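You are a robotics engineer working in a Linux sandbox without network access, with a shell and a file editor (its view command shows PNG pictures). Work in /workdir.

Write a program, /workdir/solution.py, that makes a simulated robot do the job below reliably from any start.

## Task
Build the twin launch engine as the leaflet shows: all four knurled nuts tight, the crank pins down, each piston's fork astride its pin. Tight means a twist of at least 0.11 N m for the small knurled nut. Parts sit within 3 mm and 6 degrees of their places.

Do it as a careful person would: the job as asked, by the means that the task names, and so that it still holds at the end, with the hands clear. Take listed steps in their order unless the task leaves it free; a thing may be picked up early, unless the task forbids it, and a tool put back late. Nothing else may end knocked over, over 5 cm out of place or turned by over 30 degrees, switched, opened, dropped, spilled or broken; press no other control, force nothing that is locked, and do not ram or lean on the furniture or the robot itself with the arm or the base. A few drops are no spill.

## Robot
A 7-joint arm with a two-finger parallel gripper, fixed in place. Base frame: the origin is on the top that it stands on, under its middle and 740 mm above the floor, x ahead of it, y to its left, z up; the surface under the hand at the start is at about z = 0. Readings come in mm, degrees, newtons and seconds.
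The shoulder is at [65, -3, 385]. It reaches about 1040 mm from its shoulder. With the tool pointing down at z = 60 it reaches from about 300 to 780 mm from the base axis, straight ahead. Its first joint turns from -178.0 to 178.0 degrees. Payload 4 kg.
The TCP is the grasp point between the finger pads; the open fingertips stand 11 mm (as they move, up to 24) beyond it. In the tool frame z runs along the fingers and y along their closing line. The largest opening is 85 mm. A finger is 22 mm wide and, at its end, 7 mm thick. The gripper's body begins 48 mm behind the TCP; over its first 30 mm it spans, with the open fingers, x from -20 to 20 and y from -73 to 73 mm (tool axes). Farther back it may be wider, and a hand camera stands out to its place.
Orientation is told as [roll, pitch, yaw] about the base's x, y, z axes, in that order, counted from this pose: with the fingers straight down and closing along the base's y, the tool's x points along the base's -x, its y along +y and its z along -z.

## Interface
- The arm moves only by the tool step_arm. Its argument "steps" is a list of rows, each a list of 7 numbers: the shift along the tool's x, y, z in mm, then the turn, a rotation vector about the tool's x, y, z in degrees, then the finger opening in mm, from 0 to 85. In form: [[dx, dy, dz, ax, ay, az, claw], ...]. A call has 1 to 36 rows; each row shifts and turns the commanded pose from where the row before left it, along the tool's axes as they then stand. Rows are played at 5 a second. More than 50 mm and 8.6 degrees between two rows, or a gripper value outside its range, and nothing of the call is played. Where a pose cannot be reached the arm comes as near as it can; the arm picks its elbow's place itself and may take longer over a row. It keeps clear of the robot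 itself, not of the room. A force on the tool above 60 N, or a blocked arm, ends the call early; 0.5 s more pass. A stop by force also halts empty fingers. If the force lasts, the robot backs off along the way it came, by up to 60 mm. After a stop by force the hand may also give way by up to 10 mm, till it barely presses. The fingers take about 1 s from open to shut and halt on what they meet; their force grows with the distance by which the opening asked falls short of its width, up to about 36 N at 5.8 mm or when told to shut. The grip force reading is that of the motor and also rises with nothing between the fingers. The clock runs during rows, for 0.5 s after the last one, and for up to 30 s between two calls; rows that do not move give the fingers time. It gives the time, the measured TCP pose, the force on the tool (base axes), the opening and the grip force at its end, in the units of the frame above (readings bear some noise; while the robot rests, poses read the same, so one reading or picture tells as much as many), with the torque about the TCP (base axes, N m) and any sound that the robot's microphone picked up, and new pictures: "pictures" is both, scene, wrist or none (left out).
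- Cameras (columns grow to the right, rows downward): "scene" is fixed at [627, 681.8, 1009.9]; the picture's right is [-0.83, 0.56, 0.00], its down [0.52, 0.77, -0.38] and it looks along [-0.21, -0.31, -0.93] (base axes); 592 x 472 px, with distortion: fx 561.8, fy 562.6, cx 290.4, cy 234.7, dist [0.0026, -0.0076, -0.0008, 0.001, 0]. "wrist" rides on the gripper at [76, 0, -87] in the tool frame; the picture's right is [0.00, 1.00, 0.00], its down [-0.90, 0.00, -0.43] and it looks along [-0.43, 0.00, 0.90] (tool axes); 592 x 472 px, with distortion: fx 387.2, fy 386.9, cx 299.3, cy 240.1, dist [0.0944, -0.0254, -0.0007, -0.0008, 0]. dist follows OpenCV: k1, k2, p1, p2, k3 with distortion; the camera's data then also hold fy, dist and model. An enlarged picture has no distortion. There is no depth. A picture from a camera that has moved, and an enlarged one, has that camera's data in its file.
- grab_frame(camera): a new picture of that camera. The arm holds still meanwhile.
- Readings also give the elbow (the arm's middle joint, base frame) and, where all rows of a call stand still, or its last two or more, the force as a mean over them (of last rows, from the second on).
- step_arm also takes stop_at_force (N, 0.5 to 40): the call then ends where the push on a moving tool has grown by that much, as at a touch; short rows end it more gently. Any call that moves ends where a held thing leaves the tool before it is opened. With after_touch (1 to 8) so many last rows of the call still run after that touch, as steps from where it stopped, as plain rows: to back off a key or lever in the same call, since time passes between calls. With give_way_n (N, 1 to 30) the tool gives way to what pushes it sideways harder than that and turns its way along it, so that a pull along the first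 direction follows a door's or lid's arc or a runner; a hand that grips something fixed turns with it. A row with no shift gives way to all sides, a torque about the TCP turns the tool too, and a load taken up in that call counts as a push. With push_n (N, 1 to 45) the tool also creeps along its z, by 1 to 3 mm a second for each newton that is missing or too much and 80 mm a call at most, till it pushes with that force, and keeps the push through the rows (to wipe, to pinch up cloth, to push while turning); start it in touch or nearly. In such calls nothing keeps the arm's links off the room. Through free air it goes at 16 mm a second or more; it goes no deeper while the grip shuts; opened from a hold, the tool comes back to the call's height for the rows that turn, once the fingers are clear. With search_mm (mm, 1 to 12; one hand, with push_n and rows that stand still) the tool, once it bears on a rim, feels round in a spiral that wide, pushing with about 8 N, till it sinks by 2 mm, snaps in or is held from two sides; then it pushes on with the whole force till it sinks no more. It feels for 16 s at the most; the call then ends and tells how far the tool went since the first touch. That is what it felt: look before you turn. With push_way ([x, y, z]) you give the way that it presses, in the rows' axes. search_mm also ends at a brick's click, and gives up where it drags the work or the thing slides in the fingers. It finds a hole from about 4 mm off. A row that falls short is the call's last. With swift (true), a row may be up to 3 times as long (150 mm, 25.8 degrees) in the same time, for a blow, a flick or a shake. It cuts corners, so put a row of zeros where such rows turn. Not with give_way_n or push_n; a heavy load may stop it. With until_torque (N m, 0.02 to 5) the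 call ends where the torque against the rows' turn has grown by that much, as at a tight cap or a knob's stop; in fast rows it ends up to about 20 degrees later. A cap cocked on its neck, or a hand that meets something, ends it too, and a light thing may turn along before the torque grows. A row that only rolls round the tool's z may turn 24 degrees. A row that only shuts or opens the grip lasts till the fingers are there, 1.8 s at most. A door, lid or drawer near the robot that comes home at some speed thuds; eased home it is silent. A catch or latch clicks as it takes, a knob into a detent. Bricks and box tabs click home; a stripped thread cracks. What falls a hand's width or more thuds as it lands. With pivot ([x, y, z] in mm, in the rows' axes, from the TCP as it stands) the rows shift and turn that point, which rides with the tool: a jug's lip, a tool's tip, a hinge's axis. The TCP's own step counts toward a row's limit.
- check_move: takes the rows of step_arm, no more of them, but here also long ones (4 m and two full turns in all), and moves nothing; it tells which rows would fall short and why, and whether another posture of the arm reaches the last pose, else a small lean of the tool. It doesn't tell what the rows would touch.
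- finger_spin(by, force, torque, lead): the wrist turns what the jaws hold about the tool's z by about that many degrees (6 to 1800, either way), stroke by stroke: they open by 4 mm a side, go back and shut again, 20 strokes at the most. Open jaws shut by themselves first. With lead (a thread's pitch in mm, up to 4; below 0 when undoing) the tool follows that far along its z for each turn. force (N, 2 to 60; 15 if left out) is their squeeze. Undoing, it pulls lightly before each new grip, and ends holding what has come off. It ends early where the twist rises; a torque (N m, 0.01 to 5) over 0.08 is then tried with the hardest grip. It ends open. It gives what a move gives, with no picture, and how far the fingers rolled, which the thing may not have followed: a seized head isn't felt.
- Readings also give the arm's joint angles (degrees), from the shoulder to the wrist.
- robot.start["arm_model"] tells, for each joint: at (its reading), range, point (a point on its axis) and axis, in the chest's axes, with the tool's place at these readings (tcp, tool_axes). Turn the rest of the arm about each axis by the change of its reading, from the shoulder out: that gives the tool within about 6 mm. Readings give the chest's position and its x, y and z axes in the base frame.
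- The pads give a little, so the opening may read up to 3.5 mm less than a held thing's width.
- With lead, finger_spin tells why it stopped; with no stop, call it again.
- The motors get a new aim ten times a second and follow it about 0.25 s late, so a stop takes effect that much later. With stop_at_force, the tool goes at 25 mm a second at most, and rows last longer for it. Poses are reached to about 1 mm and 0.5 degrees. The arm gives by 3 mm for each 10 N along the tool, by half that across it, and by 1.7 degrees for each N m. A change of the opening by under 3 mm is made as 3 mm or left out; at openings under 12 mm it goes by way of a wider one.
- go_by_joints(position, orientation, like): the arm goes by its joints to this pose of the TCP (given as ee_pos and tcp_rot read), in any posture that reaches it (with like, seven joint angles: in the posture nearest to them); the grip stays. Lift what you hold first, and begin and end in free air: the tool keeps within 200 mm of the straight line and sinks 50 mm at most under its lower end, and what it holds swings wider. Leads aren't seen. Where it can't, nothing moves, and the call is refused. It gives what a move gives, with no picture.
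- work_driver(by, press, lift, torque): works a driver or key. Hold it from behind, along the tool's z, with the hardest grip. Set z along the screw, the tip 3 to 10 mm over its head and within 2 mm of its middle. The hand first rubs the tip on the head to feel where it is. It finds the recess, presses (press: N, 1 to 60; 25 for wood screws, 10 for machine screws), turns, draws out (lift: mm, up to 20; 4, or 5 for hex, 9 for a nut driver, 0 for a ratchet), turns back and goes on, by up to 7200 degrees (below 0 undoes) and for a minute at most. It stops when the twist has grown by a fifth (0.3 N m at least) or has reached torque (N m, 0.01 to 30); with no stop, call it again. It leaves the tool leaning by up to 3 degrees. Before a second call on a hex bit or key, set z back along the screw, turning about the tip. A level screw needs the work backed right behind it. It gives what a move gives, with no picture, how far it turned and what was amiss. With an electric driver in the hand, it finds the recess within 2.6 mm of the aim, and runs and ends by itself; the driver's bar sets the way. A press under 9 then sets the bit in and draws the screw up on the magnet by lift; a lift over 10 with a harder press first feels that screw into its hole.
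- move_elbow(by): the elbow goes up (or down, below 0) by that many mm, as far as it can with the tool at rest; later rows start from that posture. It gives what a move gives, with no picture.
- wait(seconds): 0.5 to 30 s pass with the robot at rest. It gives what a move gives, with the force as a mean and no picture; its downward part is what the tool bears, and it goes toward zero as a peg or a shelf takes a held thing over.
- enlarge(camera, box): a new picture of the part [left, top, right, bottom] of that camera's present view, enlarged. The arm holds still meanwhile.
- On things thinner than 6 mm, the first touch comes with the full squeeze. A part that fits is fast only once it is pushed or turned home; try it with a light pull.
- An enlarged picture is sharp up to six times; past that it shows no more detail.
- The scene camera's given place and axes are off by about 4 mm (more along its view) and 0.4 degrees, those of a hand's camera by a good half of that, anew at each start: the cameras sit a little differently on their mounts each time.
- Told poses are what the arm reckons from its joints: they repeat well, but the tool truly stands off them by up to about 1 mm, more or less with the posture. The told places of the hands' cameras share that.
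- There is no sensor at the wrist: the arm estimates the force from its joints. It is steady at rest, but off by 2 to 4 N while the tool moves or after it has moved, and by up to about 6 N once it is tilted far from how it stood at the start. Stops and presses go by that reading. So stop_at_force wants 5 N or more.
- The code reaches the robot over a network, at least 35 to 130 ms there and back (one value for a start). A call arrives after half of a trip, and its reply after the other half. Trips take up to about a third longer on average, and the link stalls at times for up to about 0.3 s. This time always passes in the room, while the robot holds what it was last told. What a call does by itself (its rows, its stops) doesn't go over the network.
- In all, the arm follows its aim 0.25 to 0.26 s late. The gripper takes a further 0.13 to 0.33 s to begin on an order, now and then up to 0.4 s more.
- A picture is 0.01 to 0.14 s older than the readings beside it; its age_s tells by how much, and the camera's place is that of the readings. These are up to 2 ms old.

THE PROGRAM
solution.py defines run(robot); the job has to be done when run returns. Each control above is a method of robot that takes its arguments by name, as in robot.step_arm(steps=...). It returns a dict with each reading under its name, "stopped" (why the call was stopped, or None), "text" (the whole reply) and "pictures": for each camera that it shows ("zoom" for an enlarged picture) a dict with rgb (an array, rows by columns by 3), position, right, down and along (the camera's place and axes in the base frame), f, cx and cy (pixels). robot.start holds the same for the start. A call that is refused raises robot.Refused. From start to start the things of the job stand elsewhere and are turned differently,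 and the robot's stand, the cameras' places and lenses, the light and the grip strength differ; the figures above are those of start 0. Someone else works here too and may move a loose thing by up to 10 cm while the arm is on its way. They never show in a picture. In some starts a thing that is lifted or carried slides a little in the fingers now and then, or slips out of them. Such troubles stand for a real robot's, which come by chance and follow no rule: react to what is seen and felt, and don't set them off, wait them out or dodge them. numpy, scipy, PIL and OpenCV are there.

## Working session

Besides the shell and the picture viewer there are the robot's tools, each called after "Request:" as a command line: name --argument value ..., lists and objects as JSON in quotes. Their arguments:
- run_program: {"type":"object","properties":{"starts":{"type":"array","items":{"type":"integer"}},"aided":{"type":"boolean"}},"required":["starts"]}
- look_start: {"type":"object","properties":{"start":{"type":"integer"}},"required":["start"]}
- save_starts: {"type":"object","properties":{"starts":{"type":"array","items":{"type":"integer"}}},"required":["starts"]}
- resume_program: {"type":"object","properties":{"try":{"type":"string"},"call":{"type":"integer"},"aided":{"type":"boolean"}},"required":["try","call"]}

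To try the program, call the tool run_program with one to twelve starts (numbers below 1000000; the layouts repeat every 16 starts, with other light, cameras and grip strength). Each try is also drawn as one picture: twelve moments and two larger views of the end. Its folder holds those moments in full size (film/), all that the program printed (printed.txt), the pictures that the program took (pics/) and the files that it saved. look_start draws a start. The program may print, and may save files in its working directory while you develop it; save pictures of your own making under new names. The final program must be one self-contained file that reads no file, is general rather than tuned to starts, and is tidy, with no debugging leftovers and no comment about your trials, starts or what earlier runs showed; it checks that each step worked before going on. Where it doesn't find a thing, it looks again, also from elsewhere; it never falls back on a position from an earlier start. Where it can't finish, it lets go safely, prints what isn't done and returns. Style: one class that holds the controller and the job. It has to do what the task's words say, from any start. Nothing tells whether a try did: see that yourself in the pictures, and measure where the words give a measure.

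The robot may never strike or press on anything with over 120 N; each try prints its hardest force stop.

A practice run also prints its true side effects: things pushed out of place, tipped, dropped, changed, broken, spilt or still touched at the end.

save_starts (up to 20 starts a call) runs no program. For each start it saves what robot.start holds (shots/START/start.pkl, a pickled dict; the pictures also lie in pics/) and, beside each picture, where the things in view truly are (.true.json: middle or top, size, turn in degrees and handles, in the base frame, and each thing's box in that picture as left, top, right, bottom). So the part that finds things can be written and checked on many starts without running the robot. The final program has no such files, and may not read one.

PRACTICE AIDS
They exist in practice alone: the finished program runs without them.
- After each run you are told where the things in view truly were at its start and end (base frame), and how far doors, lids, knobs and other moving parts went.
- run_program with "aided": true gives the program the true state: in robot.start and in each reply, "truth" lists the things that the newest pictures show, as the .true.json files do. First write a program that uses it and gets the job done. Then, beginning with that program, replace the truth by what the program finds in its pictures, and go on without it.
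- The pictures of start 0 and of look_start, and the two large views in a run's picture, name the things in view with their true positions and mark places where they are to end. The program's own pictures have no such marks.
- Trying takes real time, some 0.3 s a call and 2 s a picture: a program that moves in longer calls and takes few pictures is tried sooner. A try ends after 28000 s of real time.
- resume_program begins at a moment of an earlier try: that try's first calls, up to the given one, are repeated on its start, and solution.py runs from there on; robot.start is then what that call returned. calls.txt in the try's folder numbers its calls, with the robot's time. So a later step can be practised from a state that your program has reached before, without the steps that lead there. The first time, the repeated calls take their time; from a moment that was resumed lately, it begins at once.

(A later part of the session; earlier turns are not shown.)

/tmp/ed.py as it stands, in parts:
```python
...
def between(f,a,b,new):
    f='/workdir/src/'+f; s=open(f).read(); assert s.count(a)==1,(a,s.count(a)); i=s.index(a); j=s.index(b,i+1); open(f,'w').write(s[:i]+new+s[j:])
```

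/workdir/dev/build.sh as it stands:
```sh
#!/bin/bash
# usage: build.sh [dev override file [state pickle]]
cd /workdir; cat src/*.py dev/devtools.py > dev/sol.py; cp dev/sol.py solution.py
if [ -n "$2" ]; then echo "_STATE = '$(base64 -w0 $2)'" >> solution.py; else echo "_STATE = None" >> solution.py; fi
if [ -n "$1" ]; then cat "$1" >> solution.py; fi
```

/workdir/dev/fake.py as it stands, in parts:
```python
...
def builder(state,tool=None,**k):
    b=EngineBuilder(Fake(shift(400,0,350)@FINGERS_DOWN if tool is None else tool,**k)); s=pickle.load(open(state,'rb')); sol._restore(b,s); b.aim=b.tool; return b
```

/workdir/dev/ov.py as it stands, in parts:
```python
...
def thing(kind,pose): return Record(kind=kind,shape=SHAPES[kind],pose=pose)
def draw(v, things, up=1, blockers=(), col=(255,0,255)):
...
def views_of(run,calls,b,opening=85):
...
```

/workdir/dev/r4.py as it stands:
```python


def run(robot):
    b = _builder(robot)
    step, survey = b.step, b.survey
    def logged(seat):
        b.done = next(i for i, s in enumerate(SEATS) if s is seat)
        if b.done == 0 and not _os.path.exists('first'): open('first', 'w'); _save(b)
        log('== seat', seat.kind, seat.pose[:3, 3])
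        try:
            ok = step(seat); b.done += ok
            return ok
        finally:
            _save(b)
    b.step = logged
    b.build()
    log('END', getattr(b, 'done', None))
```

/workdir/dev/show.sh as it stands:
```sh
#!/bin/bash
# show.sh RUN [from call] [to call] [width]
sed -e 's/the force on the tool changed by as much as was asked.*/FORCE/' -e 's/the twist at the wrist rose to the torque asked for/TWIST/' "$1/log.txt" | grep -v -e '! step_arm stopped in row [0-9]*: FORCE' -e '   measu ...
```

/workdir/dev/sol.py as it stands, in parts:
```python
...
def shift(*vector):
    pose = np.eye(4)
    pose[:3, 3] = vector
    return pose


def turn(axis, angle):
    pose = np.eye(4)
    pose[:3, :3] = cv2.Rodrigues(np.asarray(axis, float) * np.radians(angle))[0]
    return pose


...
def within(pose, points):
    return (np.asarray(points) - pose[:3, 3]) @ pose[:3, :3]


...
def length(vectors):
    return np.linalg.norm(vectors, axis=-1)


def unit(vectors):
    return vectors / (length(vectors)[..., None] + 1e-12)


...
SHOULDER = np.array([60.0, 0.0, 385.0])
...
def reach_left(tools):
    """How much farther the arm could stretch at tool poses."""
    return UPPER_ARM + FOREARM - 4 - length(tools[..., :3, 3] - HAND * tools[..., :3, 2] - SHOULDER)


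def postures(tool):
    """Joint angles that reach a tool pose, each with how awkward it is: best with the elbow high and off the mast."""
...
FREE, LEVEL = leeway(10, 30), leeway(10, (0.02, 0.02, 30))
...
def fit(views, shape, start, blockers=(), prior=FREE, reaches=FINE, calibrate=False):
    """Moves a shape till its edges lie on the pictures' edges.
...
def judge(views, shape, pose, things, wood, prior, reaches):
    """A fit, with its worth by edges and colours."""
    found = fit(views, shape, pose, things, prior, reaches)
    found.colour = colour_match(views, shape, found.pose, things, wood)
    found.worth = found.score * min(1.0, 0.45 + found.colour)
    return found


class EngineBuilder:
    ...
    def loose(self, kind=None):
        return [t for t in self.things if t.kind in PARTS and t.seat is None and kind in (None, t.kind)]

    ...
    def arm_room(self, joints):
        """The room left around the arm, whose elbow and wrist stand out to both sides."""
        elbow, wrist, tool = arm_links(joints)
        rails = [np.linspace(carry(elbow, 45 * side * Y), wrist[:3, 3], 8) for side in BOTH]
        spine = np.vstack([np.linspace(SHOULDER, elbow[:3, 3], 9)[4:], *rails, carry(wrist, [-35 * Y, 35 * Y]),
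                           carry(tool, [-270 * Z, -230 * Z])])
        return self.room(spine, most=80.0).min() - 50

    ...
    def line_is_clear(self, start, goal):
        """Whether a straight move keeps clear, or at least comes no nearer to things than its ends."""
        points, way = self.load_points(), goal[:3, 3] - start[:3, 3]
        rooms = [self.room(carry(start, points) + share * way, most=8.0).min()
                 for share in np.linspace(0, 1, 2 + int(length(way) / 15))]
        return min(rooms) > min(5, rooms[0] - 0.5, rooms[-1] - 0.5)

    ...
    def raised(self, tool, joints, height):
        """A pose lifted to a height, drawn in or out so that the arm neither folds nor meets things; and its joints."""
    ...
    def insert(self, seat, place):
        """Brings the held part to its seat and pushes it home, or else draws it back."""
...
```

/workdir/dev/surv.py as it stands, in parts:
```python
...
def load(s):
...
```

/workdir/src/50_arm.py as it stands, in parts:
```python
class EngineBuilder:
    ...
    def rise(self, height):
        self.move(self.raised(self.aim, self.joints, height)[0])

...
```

```bash
cd /workdir/dev; export OMP_NUM_THREADS=1 OPENBLAS_NUM_THREADS=1; cat > t77b.py <<'E'
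from fake import *
run='../runs/052_start77'
b=builder(run+'/state_1015.pkl')
vs=views_of(run,[995,998,1003],b); vh=views_of(run,[1008],b,8)
t=b.loose('piston')[0]
b0=builder(run+'/state_0990.pkl'); t0=b0.loose('piston')[0]
r=fit(vs[:2],t.shape,t0.pose@shift(0,0,-8),[],FREE,(8,4,2,1,.4))
b2=builder(run+'/state_0990.pkl')
best=None
for roll in range(0,180,15):
  for dz in (-10,-5,0,5):
    r=judge(vs[:2],t.shape,t0.pose@shift(0,0,dz)@turn(Z,roll),[],b.wood,FREE,(8,4,2,1,.4))
    if best is None or r.worth>best.worth: best=r
print(best.score,best.colour,within(b.kit,best.pose[:3,3]),best.pose[:3,0]@b.kit[:3,:3],best.pose[:3,2]@b.kit[:3,:3])
ims=[draw(v,[thing('piston',best.pose)]) for v in vs]+[vh[0].rgb]
cv2.imwrite('/tmp/a.png',np.vstack([np.hstack(ims[:2]),np.hstack(ims[2:])])[...,::-1])
E
python t77b.py; cat ../src/60_find.py
```

```text
0.45089703273001447 0.9617566 [335.1  -62.68  18.29] [ 0.51 -0.86 -0.01] [-0.86 -0.51  0.03]

    # ------------------------------------------------------------ finding the kit

    def spot_kit(self, view):
        """The kit's rough pose if this picture shows it."""
        whole = make_shape(SHAPES["bed"].solids[:5] + SHAPES["board"].solids + SHAPES["rests"].solids, 3.0)
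        offsets = grid(*[np.arange(-48, 49, 4)] * 2, [0])
        found = []
        for middle in red_patches(view, 40)[:3]:
            poses = [shift(*middle[:2], 0) @ turn(Z, yaw) for yaw in range(0, 360, 2)]
            for pose in best_of(sweep([view], whole, poses, offsets, 4, 250), poses, offsets, 3):
                found.append(fit([view], whole, pose, prior=leeway((20, 20, 1), (0.02, 0.02, 5)), reaches=(8, 5, 3)))
        best = max(found, key=lambda result: result.score, default=None)
        return best.pose if best and best.score > 0.33 else None

    def find_kit(self):
        """Finds the engine bed, and calibrates the hand camera on it."""
        self.rise(400)
        scene = self.snap(camera="scene")
        pose = self.spot_kit(scene)
        for heading in (15, 50, -20, 80, -50):
            place = turn(Z, heading)
            if pose is None and self.look_from(carry(place, [420, 0, 560]), carry(place, [520, 0, 0])):
                pose = self.spot_kit(self.snap())
        if pose is None:
            raise InterruptedError("the engine bed was not found")
        self.place_kit(pose, [scene])
        bed, views, target = SHAPES["bed"], [], carry(pose, 50 * Z)
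        for yaw, height in zip(np.arange(0, 360, 60), (225, 340) * 3):
            if self.look_from(target + carry(turn(Z, yaw), [-0.4 * height, 0, height]), target, [yaw]):
                views.append(self.snap_thing(self.bed))
        level = leeway((10, 10, 0.01), (0.01, 0.01, 2))
        rough = max((fit(views, bed, shift(x, y, -pose[2, 3]) @ pose, prior=level, reaches=(6, 5))
                     for x, y in grid([-7, 0, 7], [-7, 0, 7])), key=lambda result: result.score)
        found = fit(views, bed, rough.pose, (), leeway((4, 4, 0.3), (0.005, 0.005, 1.2)), (5, 4, 3, 2, 1, 0.4), True)
        log("kit", found.score, found.pose[:3, 3], found.mount[:3, 3], turn_vector(found.mount[:3, :3]))
        if found.score < 0.3:
            raise InterruptedError("the engine bed could not be measured")
        self.mount = found.mount
        self.place_kit(found.pose, [scene, self.snap(camera="scene")])

    def place_kit(self, pose, views):
        """Enters the kit, with its tall parts in their holders till they have been looked for."""
        self.kit = pose
        self.things[1:] = [self.new_thing(kind, pose) for kind in ("bed", "board", "rests", "sill")]
        self.bed = self.things[1]
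        self.things.append(self.new_thing("leaflet", find_leaflet(views, pose)))
        self.things += [self.new_thing(kind, pose @ shift(*at)) for kind, at in STOWED]

    # ------------------------------------------------------------ finding the parts

    def overview(self):
        """Pictures that show every place of the work area from at least two sides."""
        views, stations = [], np.arange(-380, 381, 190)
        for side, stations in ((70, stations), (-130, stations[::-1])):
            for station in stations:
                target = carry(self.kit, [station, -10, 0])
                wanted = carry(self.kit, [station, side, 450])
                inward = unit((SHOULDER - wanted) * (1, 1, 0))
                if any(self.look_from(wanted + drawn * inward, target) for drawn in (0, 50, -50, 100, 160)):
                    views += [self.snap(carry(self.kit, grid([station - 115, station + 115], across, [0, 40])))
                              for across in ([-240, 0], [-10, 230])]
        return views

    def views_around(self, place, half=140):
        """Pictures of the surroundings of a place from three sides."""
        views = []
        for _ in range(3):
            if self.look_at(place * (1, 1, 0) + grid([-40, 40], [-40, 40], [20]), 2.8 * half, views):
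                views += [self.snap(place * (1, 1, 0) + grid([-8 * a, half * a], [-8 * b, half * b], [0, 40]))
                          for a in BOTH for b in BOTH]
        return views

    def missing(self):
        counts = {kind: part.count - sum(t.kind == kind for t in self.things) for kind, part in PARTS.items()}
        return {kind: count for kind, count in counts.items() if count > 0}

    def forget(self, thing):
        self.things = [other for other in self.things if other is not thing]

    def lose(self, thing, how):
        """Gives up what is known of a part's place, and interrupts whatever was going on."""
        self.forget(thing)
        self.held, self.last_seen = None, thing.pose[:3, 3]
        raise InterruptedError(f"the {thing.kind} {how}")

    def doubt(self, thing, why):
        """Loses a part, and trusts its place less when it is searched for."""
        self.decoys.append(carry(thing.pose, thing.shape.middle))
        self.lose(thing, why)

    def roll_call(self, views):
        """Forgets the loose parts that are no longer where the pictures should show them."""
        for thing in self.loose():
            shown = best_views(views, carry(thing.pose, thing.shape.middle), self.others(thing), 3)
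            if shown and thing is not self.held:
                found = judge(shown, thing.shape, thing.pose, self.others(thing), self.wood, leeway(1.5, 2), (2.5, 1))
                if found.extent > 4 * thing.shape.radius and (found.worth < 0.17 or found.colour < 0.2):
                    log("gone", thing.kind, found.score, found.colour, found.extent)
                    self.forget(thing)

    def search(self, views, levels):
        """Looks for the missing parts in the pictures: the large ones, and those that lie plainly, first."""
        self.roll_call(views)
        area = chart(views, self.things, self.kit, self.wood, levels)
        if area.cloth.sum() > 3000 and not any(thing.kind == "cloth" for thing in self.things):
            low, high = np.percentile(grid(*AREA)[area.cloth.ravel()], (6, 94), axis=0)
            folds = make_shape([box("cloth", (low[0], high[0]), (low[1], high[1]), (0, 20))], 8.0)
            self.things.append(self.new_thing("cloth", self.kit, folds))
        for odd, least in ((False, 0.36), (True, 0.33), (True, 0.2)):
            for kind, count in self.missing().items():
                for found in self.candidates(views, area, kind, odd):
                    if count and found.worth > least and self.can_lie(SHAPES[kind], found.pose):
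                        log("found", kind, within(self.kit, found.middle), lean_of(kind, found.pose), found.score, found.colour)
                        self.things.append(self.new_thing(kind, found.pose))
                        taken = np.zeros_like(area.cloth)
                        taken[cell_of(within(self.kit, carry(found.pose, SHAPES[kind].points)))] = True
                        taken = ndimage.binary_dilation(taken, iterations=3)
                        area.busy[:, taken], area.unseen[:, taken], count = 0, True, count - 1

    def can_lie(self, shape, pose, skip=None):
        """Whether a part could rest so: over the table, on something, and in nothing."""
        points = carry(pose, shape.points[::2])
        rooms, middle = self.room(points, skip, 9.0), carry(pose, shape.middle)
        rivals = [t for t in self.others(skip) if t.shape is shape or t.kind in PARTS and t.seat is None]
        apart = all((distance(rival.shape, within(rival.pose, points)) < 1).mean() < 0.1 for rival in rivals)
        return apart and within(self.kit, middle)[1] > AREA[1][0] and rooms.min() < 7 and np.percentile(rooms, 10) > -3

    def candidates(self, views, area, kind, odd):
        """The poses at which the pictures may show a kind of part, the best first."""
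        shape, results = SHAPES[kind], []
        known = [thing for thing in self.others(None) if thing.kind != "cloth"]
        guesses = [(0.7, thing.pose) for thing in self.former[-3:] if thing.kind == kind]
        for spot, oddly in itertools.product(spots_in(area), {False, odd}):
            guesses += likely_poses(views, kind, spot, area, known, self.kit, oddly)
        tried = []
        for rough, pose in sorted(guesses, key=lambda guess: -guess[0]):
            middle = carry(pose, shape.middle)
            if rough > 0.42 and len(tried) < 4 * PARTS[kind].count + 6 + 4 * len(area.levels) and sum(length(middle - m) < 10 for m in tried) < 2 + odd:
                tried.append(middle)
                found = judge(best_views(views, middle, known, 4), shape, pose, known, self.wood,
                              leeway(4, 10), (3, 1.5, 0.8))
                found.middle = carry(found.pose, shape.middle)
                shown = found.extent / (shape.step * (len(shape.edges) + len(shape.flanks)))
                found.worth *= min(1, 1.2 * shown ** 0.5)
                found.worth *= 0.7 ** sum(length(found.middle - place) < 10 for place in self.decoys)
                if found.colour > 0.25:
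                    results.append(found)
        return sorted(results, key=lambda result: (0.2 - result.worth) * result.extent ** 0.5)

    def survey(self, levels=GROUND):
        views = self.overview()
        if self.wood is None:
            self.wood = wood_colour(views, self.kit)
        self.search(views, levels)

    def look_for_missing(self):
        """Searches around where a part was last seen, then everywhere, while one is unaccounted for."""
        place, self.last_seen = self.last_seen, None
        self.rise(self.aim[2, 3] + 30)
        self.set_claw(FULL_OPENING)
        if place is not None:
            over_engine = length(within(self.kit, place)[:2]) < 170
            self.search(self.views_around(place), GROUND + ENGINE_LEVELS * bool(over_engine))
        if self.missing():
            self.survey(GROUND + ENGINE_LEVELS)

    def measure(self, thing, views):
        """The best fit of a loose part near its known place, in its known attitude or another one."""
        shape, others = thing.shape, self.others(thing)
        middle = carry(thing.pose, shape.middle)
        turns = [np.eye(4)]
        if shape.radius < 40:
            turns += [turn(thing.pose[:3, 1], 180)] + [turn(way, 18 * side) for way in (X, Y) for side in BOTH]
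        starts = [shift(*middle) @ turned @ shift(*-middle) @ thing.pose for turned in turns]
        if thing.kind == "crank":
            starts = [thing.pose @ turn(Z, end) @ turn(X, roll) for end in (0, 180) for roll in (0, -40, 40, 180)]
        fits = [judge(views, shape, start, others, self.wood, leeway(4, 12), COARSE) for start in starts]
        if max(found.worth for found in fits) < 0.47:
            spot = within(self.kit, middle) * (1, 1, carry(thing.pose, shape.edges)[:, 2].min() > 22)
            fits += [judge(views, shape, start, others, self.wood, leeway(4, 12), COARSE) for odd in (False, True)
                     for _, start in likely_poses(views, thing.kind, spot, None, others, self.kit, odd)]
        log("  measure", [round(f.worth, 2) for f in fits])
        best = max(fits, key=lambda found: (found.worth - 0.2) * found.extent)
        level = squared(thing.kind, best.pose)
        if level is not None:
            in_slot = thing.kind == "piston" and level[2, 2] > 0.9
            level = frame(level[:3, 3], self.kit[:3, :3]) if in_slot else level
            level = judge(views, shape, level, others, self.wood, leeway(10, 0.02) if in_slot else LEVEL, FINE)
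            best = level if level.worth > (0.8 if in_slot else 0.92) * best.worth else best
        return best

    def close_views(self, thing):
        """Close pictures of a part from two sides."""
        views, points = [], carry(thing.pose, thing.shape.points)
        for _ in range(2):
            if self.look_at(points, 165 + thing.shape.radius, views, thing):
                views.append(self.snap_thing(thing, 9))
        return views

    def inspect(self, thing):
        """Measures a loose part by a close look."""
        views = self.close_views(thing)
        if not views:
            raise InterruptedError(f"the camera could not be brought to the {thing.kind}")
        found = self.measure(thing, views)
        log("inspect", thing.kind, len(views), within(self.kit, found.pose[:3, 3]), lean_of(thing.kind, found.pose), found.score, found.colour, misfit(thing.kind, found.pose, thing.pose))
        if found.worth < 0.3 or not self.can_lie(thing.shape, found.pose, thing):
            self.doubt(thing, "is no longer where it was")
        thing.pose = found.pose
        self.former.append(self.new_thing(thing.kind, thing.pose))
```

View /tmp/a.png

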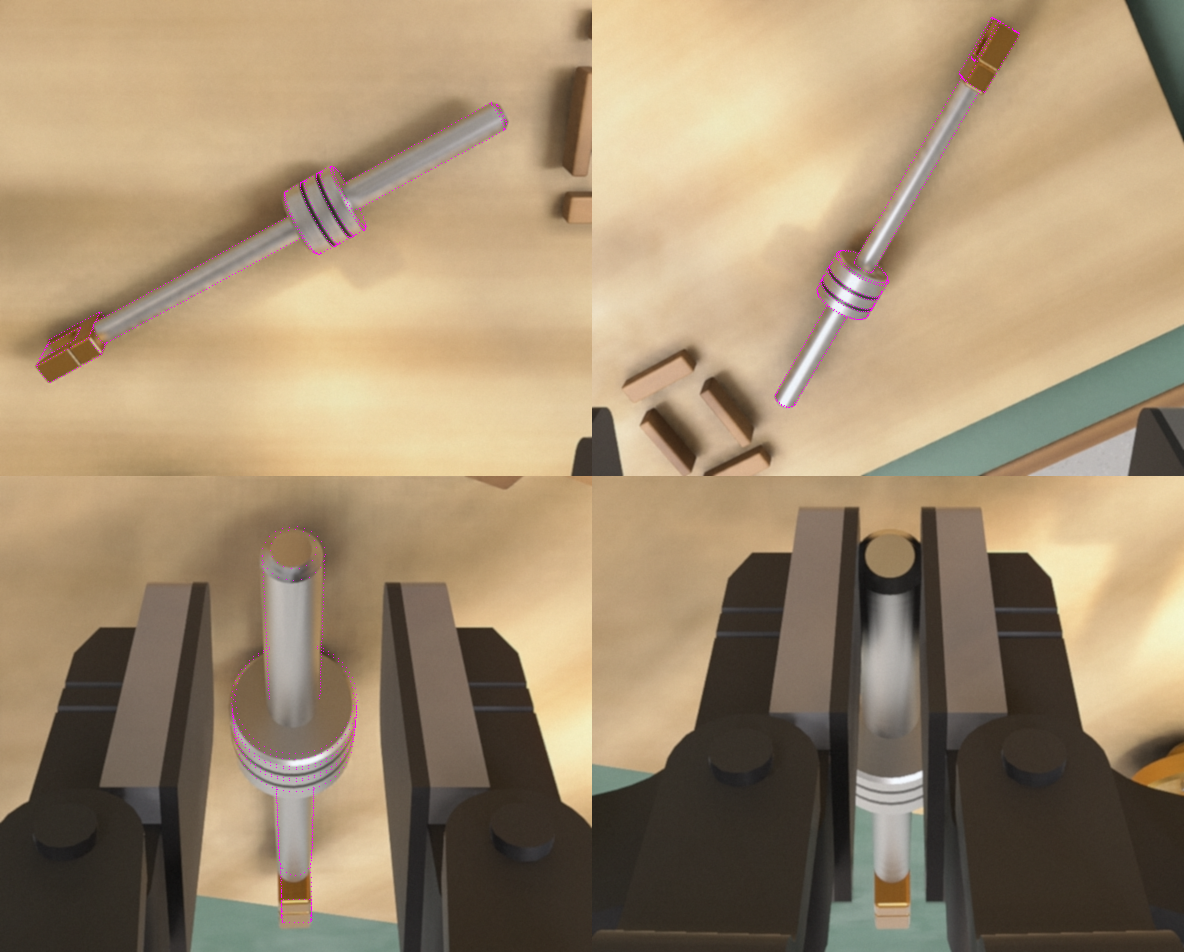

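```bash
cd /workdir; dev/show.sh runs/052_start81 740 800 170 | head -30; grep -a "^78[0-9]|" runs/052_start81/log.txt | cut -c1-160 | head -20; sed -n 778,790p runs/052_start81/calls.txt | cut -c1-120; ls runs/052_start81 | tr '\n' ' '; cat dev/devtools.py; cat dev/near.py
```

```text
741   pre 0.61 0.95 [-0.32 -0.97 0.00]
743   closed 36.70 37 28.40
746   hand 36.70 0.72 0.92 (0 0 0) [0.08 0.17 -0.96] [0.13 -0.36 -0.03]
751   hand 36.70 0.69 0.85 (0 0 0) [0.02 0.02 0.01] [-0.04 0.02 0.01]
752   guide 0.67 566.06 [0.45 -0.71 -0.00]
755   hand 36.70 0.68 0.77 (0 0 0) [0.06 0.00 -0.04] [-0.00 0.05 0.00]
756   guide 0.66 528.89 [0.34 -0.60 -0.00]
760   stop [0.23 0.14 -0.63] (-0.60 1.10 1.90)
760   home cylinder 0.55 [0.23 0.14 -0.63] (-0.60 1.10 1.90)
765   guide 0.68 594.39 [0.55 -0.35 -0.00]
765   sits 0.69 0.72 [0.24 0.21 0.89] 1.00 0.31 0.69 0.69 636.17
765 == seat cylinder [24.0 0.00 127.3]
775 inspect cylinder 2 [332.9 55.9 11.73] 0.02 0.66 0.90 (1.09 0.24)
775 plan (2.83 True 37 49 15.00)
781   pre 0.63 0.86 [-0.48 0.27 0.00]
783   closed 36.70 37 28.00
786   hand 36.70 0.73 0.86 (0 0 0) [0.43 0.14 -0.68] [0.19 -0.40 -0.05]
786 TROUBLE the arm found no free way
786 == seat cylinder [24.0 0.00 127.3]
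786 TROUBLE the arm found no free way
786 == seat cylinder [24.0 0.00 127.3]
786 TROUBLE the arm found no free way
786 == seat cylinder [24.0 0.00 127.3]
786   park [-293.2 -117.4 67.1] 0.44
786 TROUBLE the arm found no free way
786 == seat cylinder [24.0 0.00 127.3]
786 TROUBLE the arm found no free way
786 == seat cylinder [24.0 0.00 127.3]
786 TROUBLE the arm found no free way
786 == seat cylinder [24.0 0.00 127.3]
781|1408   pre 0.63 0.86 [-0.48 0.27 0.00]
783|1411   closed 36.70 37 28.00
786|1414   hand 36.70 0.73 0.86 (0 0 0) [0.43 0.14 -0.68] [0.19 -0.40 -0.05]
786|1417 TROUBLE the arm found no free way
786|1417 == seat cylinder [24.0 0.00 127.3]
786|1420 TROUBLE the arm found no free way
786|1420 == seat cylinder [24.0 0.00 127.3]
786|1422 TROUBLE the arm found no free way
786|1422 == seat cylinder [24.0 0.00 127.3]
786|1423   park [-293.2 -117.4 67.1] 0.44
786|1427 TROUBLE the arm found no free way
786|1427 == seat cylinder [24.0 0.00 127.3]
786|1431 TROUBLE the arm found no free way
786|1431 == seat cylinder [24.0 0.00 127.3]
786|1439 TROUBLE the arm found no free way
786|1439 == seat cylinder [24.0 0.00 127.3]
786|1445 TROUBLE the arm found no free way
786|1445 == seat cylinder [24.0 0.00 127.3]
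786|1449   park [-294.6 -117.9 67.1] 0.44
786|1452 TROUBLE the arm found no free way
778 1752.4 s go_by_joints
779 1756.1 s step_arm
780 1757.2 s wait
781 1757.3 s enlarge
782 1759.8 s step_arm
783 1761.4 s step_arm
784 1763.6 s step_arm
785 1764.8 s wait
786 1764.9 s enlarge
787 1793.8 s step_arm
788 1795.5 s step_arm
789 1797.2 s step_arm
790 1801.1 s step_arm
calls.txt film film.png first log.txt pics printed.txt solution.py state_0051.pkl state_0094.pkl state_0113.pkl state_0167.pkl state_0204.pkl state_0270.pkl state_0340.pkl state_0407.pkl state_0474.pkl state_0517.pkl state_0534.pkl state_0586.pkl state_0621.pkl state_0656.pkl state_0691.pkl state_0728.pkl state_0765.pkl state_0786.pkl 

import pickle as _pickle, time as _time, os as _os, base64 as _b64
_T0 = _time.time(); _CALLS = [0]; _B = [None]
def _fmt(x):
    if isinstance(x, (float, np.floating)): return '%.2f' % x
    if isinstance(x, np.ndarray): return '[' + ' '.join('%.1f' % v if abs(v) > 20 else '%.2f' % v for v in x.ravel()) + ']'
    if isinstance(x, (tuple, list)): return '(' + ' '.join(map(_fmt, x)) + ')'
    return str(x)
_LOG = [None]
def log(*a):
    if _LOG[0] is None: _LOG[0] = open('log.txt', 'w')
    print('%d|%.0f' % (_CALLS[0], _time.time() - _T0), *map(_fmt, a), file=_LOG[0], flush=True)
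_USUAL = ('time', 'ee_pos', 'tcp_rot', 'ft_', 'opening', 'finger_force', 'joint', 'elbow', 'chest', 'mean force')
class _Counted:
    def __init__(self, robot):
        self._r = robot; self.start = dict(robot.start); self.Refused = robot.Refused
        if _STATE:
            self.start = dict(robot.wait(seconds=0.5)); _CALLS[0] += 1
            self.start['pictures'] = {c: robot.grab_frame(camera=c)['pictures'][c] for c in ('wrist', 'scene')}; _CALLS[0] += 2
    def __getattr__(self, name):
        f = getattr(self._r, name)
        def g(**k):
            try: r = f(**k)
            except self.Refused as e:
                log('   ! refused', name, str(e)[:300]); raise
            _CALLS[0] += 1
            extra = [l for l in r.get('text', '').split('\n') if l and not l.startswith(_USUAL)]
            if extra and name not in ('enlarge', 'grab_frame'): log('   !', name, ' | '.join(extra))
            if name == 'step_arm' and _B[0] is not None and _B[0].kit is not None:
                room = _B[0].arm_room(np.array(r['joint angles']))
                if room < 3: log('   ARMROOM', room, np.array(r['joint angles']).round())
            return r
        return g
def _state(b):
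    return dict(joints=b.joints, opening=b.opening, done=getattr(b, 'done', None), former=[(t.kind, t.pose) for t in b.former], last_seen=b.last_seen, kit=b.kit, mount=b.mount, wood=b.wood, aim=b.aim, claw=b.claw, grasp=b.grasp, width=getattr(b, 'width', None), calls=_CALLS[0],
        things=[dict(kind=t.kind, pose=t.pose, seat=next((i for i, s in enumerate(SEATS) if s is t.seat), None), failures=t.failures, held=t is b.held,
                     solids=[vars(s) for s in t.shape.solids] if t.kind == 'cloth' else None) for t in b.things])
def _save(b, tag=''):
    _pickle.dump(_state(b), open('state_%04d%s.pkl' % (_CALLS[0], tag), 'wb'))
def _restore(b, s):
    for k in ('kit', 'mount', 'wood', 'aim', 'claw', 'grasp', 'width'): setattr(b, k, s[k])
    b.things = []; _CALLS[0] += s['calls']
    for d in s['things']:
        t = b.new_thing(d['kind'], d['pose'], make_shape([Record(**x) for x in d['solids']], 8.0) if d['solids'] else None)
        t.seat = None if d['seat'] is None else SEATS[d['seat']]; t.failures = d['failures']; b.things.append(t)
        if d['held']: b.held = t
    if not any(t.kind == 'sill' for t in b.things): b.things.append(b.new_thing('sill', b.kit))
    b.bed = b.things[1]; b.last_seen = s.get('last_seen'); b.former = [b.new_thing(*f) for f in s.get('former', [])]; b.done = s.get('done')
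def _builder(robot):
    b = EngineBuilder(_Counted(robot))
    if _STATE: _restore(b, _pickle.loads(_b64.b64decode(_STATE)))
    _B[0] = b
    return b
import sys
from fake import *
def report(b,tool,q,opening):
    h=hand_shape(round(opening)); pts=carry(tool,h.probes); out=[]
    for t in b.others(None):
        d=distance(t.shape,within(t.pose,pts)); i=d.argmin()
        e=carry(t.pose,t.shape.points); out.append((round(d[i],1),t.kind,h.probes[i].round().tolist(),within(b.kit,t.pose[:3,3]).round().tolist()))
    print('tcp',within(b.kit,tool[:3,3]).round(),'tilt',round(tilt_of(tool)),'x',(tool[:3,0]@b.kit[:3,:3]).round(2),'z',(tool[:3,2]@b.kit[:3,:3]).round(2),'q',np.round(q),'armroom',round(b.arm_room(np.array(q))))
    for o in sorted(out)[:4]: print('   ',o)
    for t in b.others(None):
        if t.kind in PARTS:
            p=within(tool,carry(t.pose,t.shape.points)); p=p[(p[:,2]<-60)]
            if len(p):
                r=np.hypot(p[:,0],p[:,1]); i=r.argmin()
                if r[i]<110: print('    in tool frame',t.kind,p[i].round(),round(r[i]))
if __name__=='__main__':
  for f in sys.argv[1:]:
    s=pickle.load(open(f,'rb')); b=builder(f,s['aim'],joints=s['joints'],opening=s['opening']); report(b,s['aim'],s['joints'],s['opening'])
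```

View /workdir/runs/052_start81/film.png

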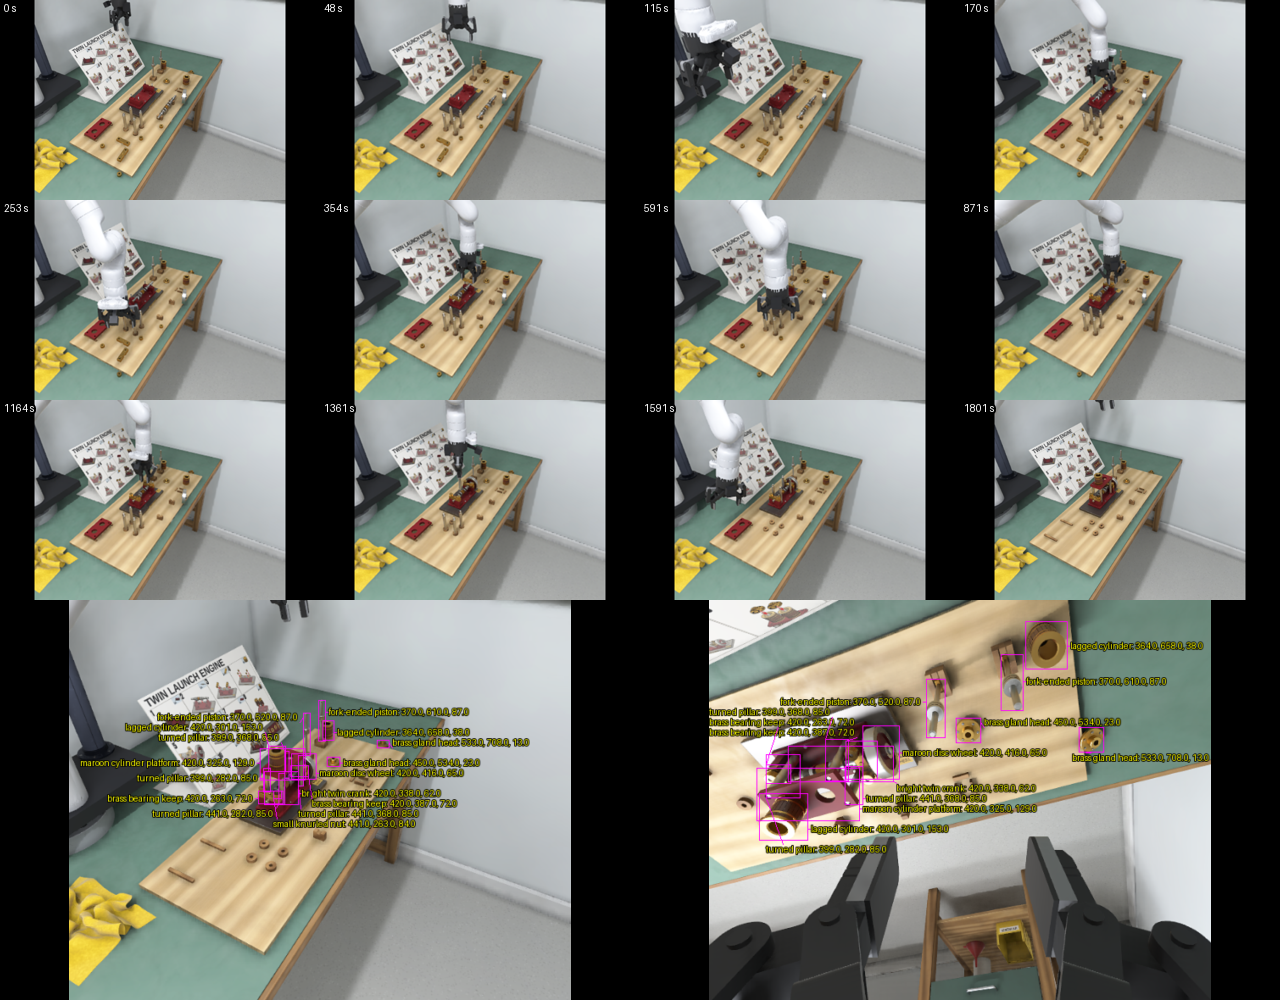

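```bash
cd /workdir/dev; export OMP_NUM_THREADS=1 OPENBLAS_NUM_THREADS=1; cat > t81.py <<'E'
from fake import *
f='../runs/052_start81/state_0786.pkl'
s=pickle.load(open(f,'rb')); b=builder(f,s['aim'],joints=s['joints'],opening=s['opening'])
print(b.held and b.held.kind, b.aim[:3,3], b.aim[:3,2], b.joints, reach_left(b.aim), b.arm_room(b.joints))
tool=b.aim
inward=unit((SHOULDER - tool[:3, 3]) * (1, 1, 0))
for h in (120,150,180,210,250,290,340,420):
    row=[]
    for drawn in (0, 30, -30, 60, -60, 100, -100, 150):
        g=shift(*(drawn * inward + (h - tool[2, 3]) * Z)) @ tool
        row.append(f"{drawn}:{reach_left(g):.0f}/{int(b.line_is_clear(tool,g))}")
    print(h,' '.join(row), b.raised(tool,b.joints,h)[0][:3,3])
E
python t81.py
```

```text
cylinder [360.47 660.15  90.04] [ 0.24 -0.09 -0.97] [71.6 80.  -0.8 22.8 16.1 77.8 85.6] 8.623024665290018 30.0
120 0:8/1 30:38/1 -30:-22/1 60:67/0 -60:-52/1 100:107/0 -100:-92/1 150:156/0 [360.47 660.15 120.  ]
150 0:6/1 30:35/1 -30:-24/1 60:65/0 -60:-54/1 100:105/0 -100:-93/1 150:154/0 [360.47 660.15 150.  ]
180 0:3/1 30:32/0 -30:-27/1 60:62/0 -60:-57/1 100:101/0 -100:-96/1 150:150/0 [360.47 660.15 180.  ]
210 0:-2/1 30:27/0 -30:-31/1 60:57/0 -60:-61/1 100:96/0 -100:-100/1 150:144/0 [360.47 660.15  90.04]
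250 0:-10/1 30:19/0 -30:-39/1 60:48/0 -60:-68/1 100:87/0 -100:-107/1 150:135/0 [360.47 660.15  90.04]
290 0:-20/1 30:9/0 -30:-48/1 60:38/0 -60:-77/1 100:75/0 -100:-116/1 150:122/0 [360.47 660.15  90.04]
340 0:-35/1 30:-7/1 -30:-63/1 60:21/0 -60:-91/1 100:58/0 -100:-129/1 150:104/0 [360.47 660.15  90.04]
420 0:-65/1 30:-38/1 -30:-92/1 60:-11/0 -60:-119/1 100:24/0 -100:-156/1 150:67/0 [360.47 660.15  90.04]
```

```bash
cd /workdir/dev; export OMP_NUM_THREADS=1 OPENBLAS_NUM_THREADS=1; cat ed.py; cat > /tmp/e1.py <<'E'
import sys; sys.path.insert(0,'/workdir/dev')
from ed import *
between('50_arm.py','    def raised(self','    def rise(self','''    def raised(self, tool, joints, height):
        """A pose lifted to a height, in, out or aside so that the arm neither folds nor meets things; and its joints."""
        inward, least = unit((SHOULDER - tool[:3, 3]) * (1, 1, 0)), min(0, self.arm_room(joints) - 2)
        for aside in (0, 70, -70) if tool[2, 3] < height - 5 else ():
            lifted = shift(*(aside * np.cross(Z, inward) + (height - tool[2, 3]) * Z)) @ tool
            paths = [np.linspace(tool, shift(*drawn * inward) @ lifted, 6) for drawn in (0, 30, -30, 60, -60, 100, -100, 150)]
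            for path in sorted(paths, key=lambda path: max(440, reach_left(path).max()) // 8):
                near = min((q for _, q in postures(path[-1])), key=lambda q: length(q - joints), default=None)
                if near is not None and self.arm_room(near) > least and self.line_is_clear(tool, path[-1]):
                    return path[-1], near
        return tool, joints

''')
E
python /tmp/e1.py; sed -n '/def raised/,/def descend/p' ../src/50_arm.py; cd ..; dev/build.sh dev/r4.py; cd dev; python t81.py; cat t_rest.py
```

```text
def sub(f,a,b,n=1):
    f='/workdir/src/'+f; s=open(f).read(); assert s.count(a)>=1,(f,a); assert n!=1 or s.count(a)==1,(f,a,s.count(a)); open(f,'w').write(s.replace(a,b))
def between(f,a,b,new):
    f='/workdir/src/'+f; s=open(f).read(); assert s.count(a)==1,(a,s.count(a)); i=s.index(a); j=s.index(b,i+1); open(f,'w').write(s[:i]+new+s[j:])
    def raised(self, tool, joints, height):
        """A pose lifted to a height, in, out or aside so that the arm neither folds nor meets things; and its joints."""
        inward, least = unit((SHOULDER - tool[:3, 3]) * (1, 1, 0)), min(0, self.arm_room(joints) - 2)
        for aside in (0, 70, -70) if tool[2, 3] < height - 5 else ():
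            lifted = shift(*(aside * np.cross(Z, inward) + (height - tool[2, 3]) * Z)) @ tool
            paths = [np.linspace(tool, shift(*drawn * inward) @ lifted, 6) for drawn in (0, 30, -30, 60, -60, 100, -100, 150)]
            for path in sorted(paths, key=lambda path: max(440, reach_left(path).max()) // 8):
                near = min((q for _, q in postures(path[-1])), key=lambda q: length(q - joints), default=None)
                if near is not None and self.arm_room(near) > least and self.line_is_clear(tool, path[-1]):
                    return path[-1], near
        return tool, joints

    def rise(self, height):
        self.move(self.raised(self.aim, self.joints, height)[0])

    def descend(self, goal):
cylinder [360.47 660.15  90.04] [ 0.24 -0.09 -0.97] [71.6 80.  -0.8 22.8 16.1 77.8 85.6] 8.623024665290018 30.0
120 0:8/1 30:38/1 -30:-22/1 60:67/0 -60:-52/1 100:107/0 -100:-92/1 150:156/0 [360.47 660.15 120.  ]
150 0:6/1 30:35/1 -30:-24/1 60:65/0 -60:-54/1 100:105/0 -100:-93/1 150:154/0 [360.47 660.15 150.  ]
180 0:3/1 30:32/0 -30:-27/1 60:62/0 -60:-57/1 100:101/0 -100:-96/1 150:150/0 [360.47 660.15 180.  ]
210 0:-2/1 30:27/0 -30:-31/1 60:57/0 -60:-61/1 100:96/0 -100:-100/1 150:144/0 [284.33 661.85 210.  ]
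250 0:-10/1 30:19/0 -30:-39/1 60:48/0 -60:-68/1 100:87/0 -100:-107/1 150:135/0 [284.33 661.85 250.  ]
290 0:-20/1 30:9/0 -30:-48/1 60:38/0 -60:-77/1 100:75/0 -100:-116/1 150:122/0 [271.9  634.54 290.  ]
340 0:-35/1 30:-7/1 -30:-63/1 60:21/0 -60:-91/1 100:58/0 -100:-129/1 150:104/0 [271.9  634.54 340.  ]
420 0:-65/1 30:-38/1 -30:-92/1 60:-11/0 -60:-119/1 100:24/0 -100:-156/1 150:67/0 [255.33 598.13 420.  ]
import sys,time
from fake import *
import sol
from scipy.spatial import ConvexHull
def stable(kind):
    sh=SHAPES[kind]; pts=sh.edges; com=sh.skin.mean(0)
    if PARTS[kind].round: com[:2]=0
    hull=ConvexHull(pts); eq=hull.equations
    h=-(eq[:,:3]@com+eq[:,3]); out=[]
    for i in np.argsort(h):
        n=eq[i,:3]; foot=com+h[i]*n
        if (eq[:,:3]@foot+eq[:,3]).max()<1e-3:
            key=np.array([np.hypot(*n[:2]),0,n[2]]) if PARTS[kind].round else np.array([abs(n[0]),abs(n[1]),n[2]]) if kind!='crank' else n
            if PARTS[kind].ends_alike and PARTS[kind].round or kind=='platform': key[2]=abs(key[2])
            if all(angle_between(key,k)>12 for k in out): out.append(key)
    return out
def rest(kind,n,at,yaw,b):
    ax=np.cross(n,-Z); R=turn(unit(ax) if length(ax)>1e-6 else X,angle_between(n,-Z))
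    p=turn(Z,yaw)@R; e=carry(p,SHAPES[kind].edges)
    return b.kit@shift(at[0]-e[:,0].mean(),at[1]-e[:,1].mean(),at[2]-e[:,2].min())@p
run='../runs/047_start74/'
import glob
states={}
for f in sorted(glob.glob(run+'state_*.pkl')):
    states.setdefault(pickle.load(open(f,'rb'))['done'],f)
first={s.kind:i for i,s in reversed(list(enumerate(SEATS)))}
for kind in sys.argv[1:]:
    for n in stable(kind):
        for at,yaw in (((-260,-140,12),20),((270,-60,12),110)):
            b=builder(states[first[kind]]); seat=SEATS[first[kind]]
            t=b.loose(kind)[0]
            for o in b.loose():
                if o is not t and length(within(b.kit,o.pose[:3,3])[:2]-at[:2])<SHAPES[kind].radius+o.shape.radius+10: b.forget(o)
            t.pose=rest(kind,n,at,yaw,b); trail=['%.0f'%lean_of(kind,t.pose)]; t0=time.time()
            if b.room(carry(t.pose,t.shape.points),t).min()<-1: print(kind,n.round(2),at,'collides'); continue
            for k in range(4):
                p=b.plan(t,seat)
                if p is None: trail.append('NO PLAN'); break
                if p.direct: trail.append('direct(%.0f)'%tilt_of(p.tool)); break
                b.held,b.grasp,b.width,b.tool=t,inverse(p.tool)@t.pose,p.width,p.tool; b.opening=p.width
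                tool=b.parking(seat); b.held=None
                if tool is None: trail.append('NO PARK'); break
                t.pose=tool@b.grasp; l=lean_of(kind,t.pose)
                dn=-t.pose[2,:3]
                cands=[]
                for m in stable(kind):
                    if PARTS[kind].round:
                        for s in ((1,-1) if PARTS[kind].ends_alike else (1,)): cands.append(np.r_[unit(dn[:2]+1e-9)*m[0],m[2]*s])
                    elif kind=='crank': cands.append(m)
                    else: cands+=[m*(a,c,s) for a in BOTH for c in BOTH for s in ((1,-1) if kind=='platform' else (1,))]
                m=min(cands,key=lambda m:angle_between(m,dn)); mid=t.shape.middle
                t.pose=t.pose@shift(*mid)@turn(unit(np.cross(m,dn)),angle_between(m,dn))@shift(*-mid)
                t.pose[2,3]+=12-carry(t.pose,t.shape.edges)[:,2].min()
                trail.append('pick(%.0f,w%.0f)->set(%.0f) lean %.0f->%.0f'%(tilt_of(p.tool),p.width,tilt_of(tool),l,lean_of(kind,t.pose)))
            print(kind,n.round(2),at,' ; '.join(trail),'%.0fs'%(time.time()-t0),flush=True)
```

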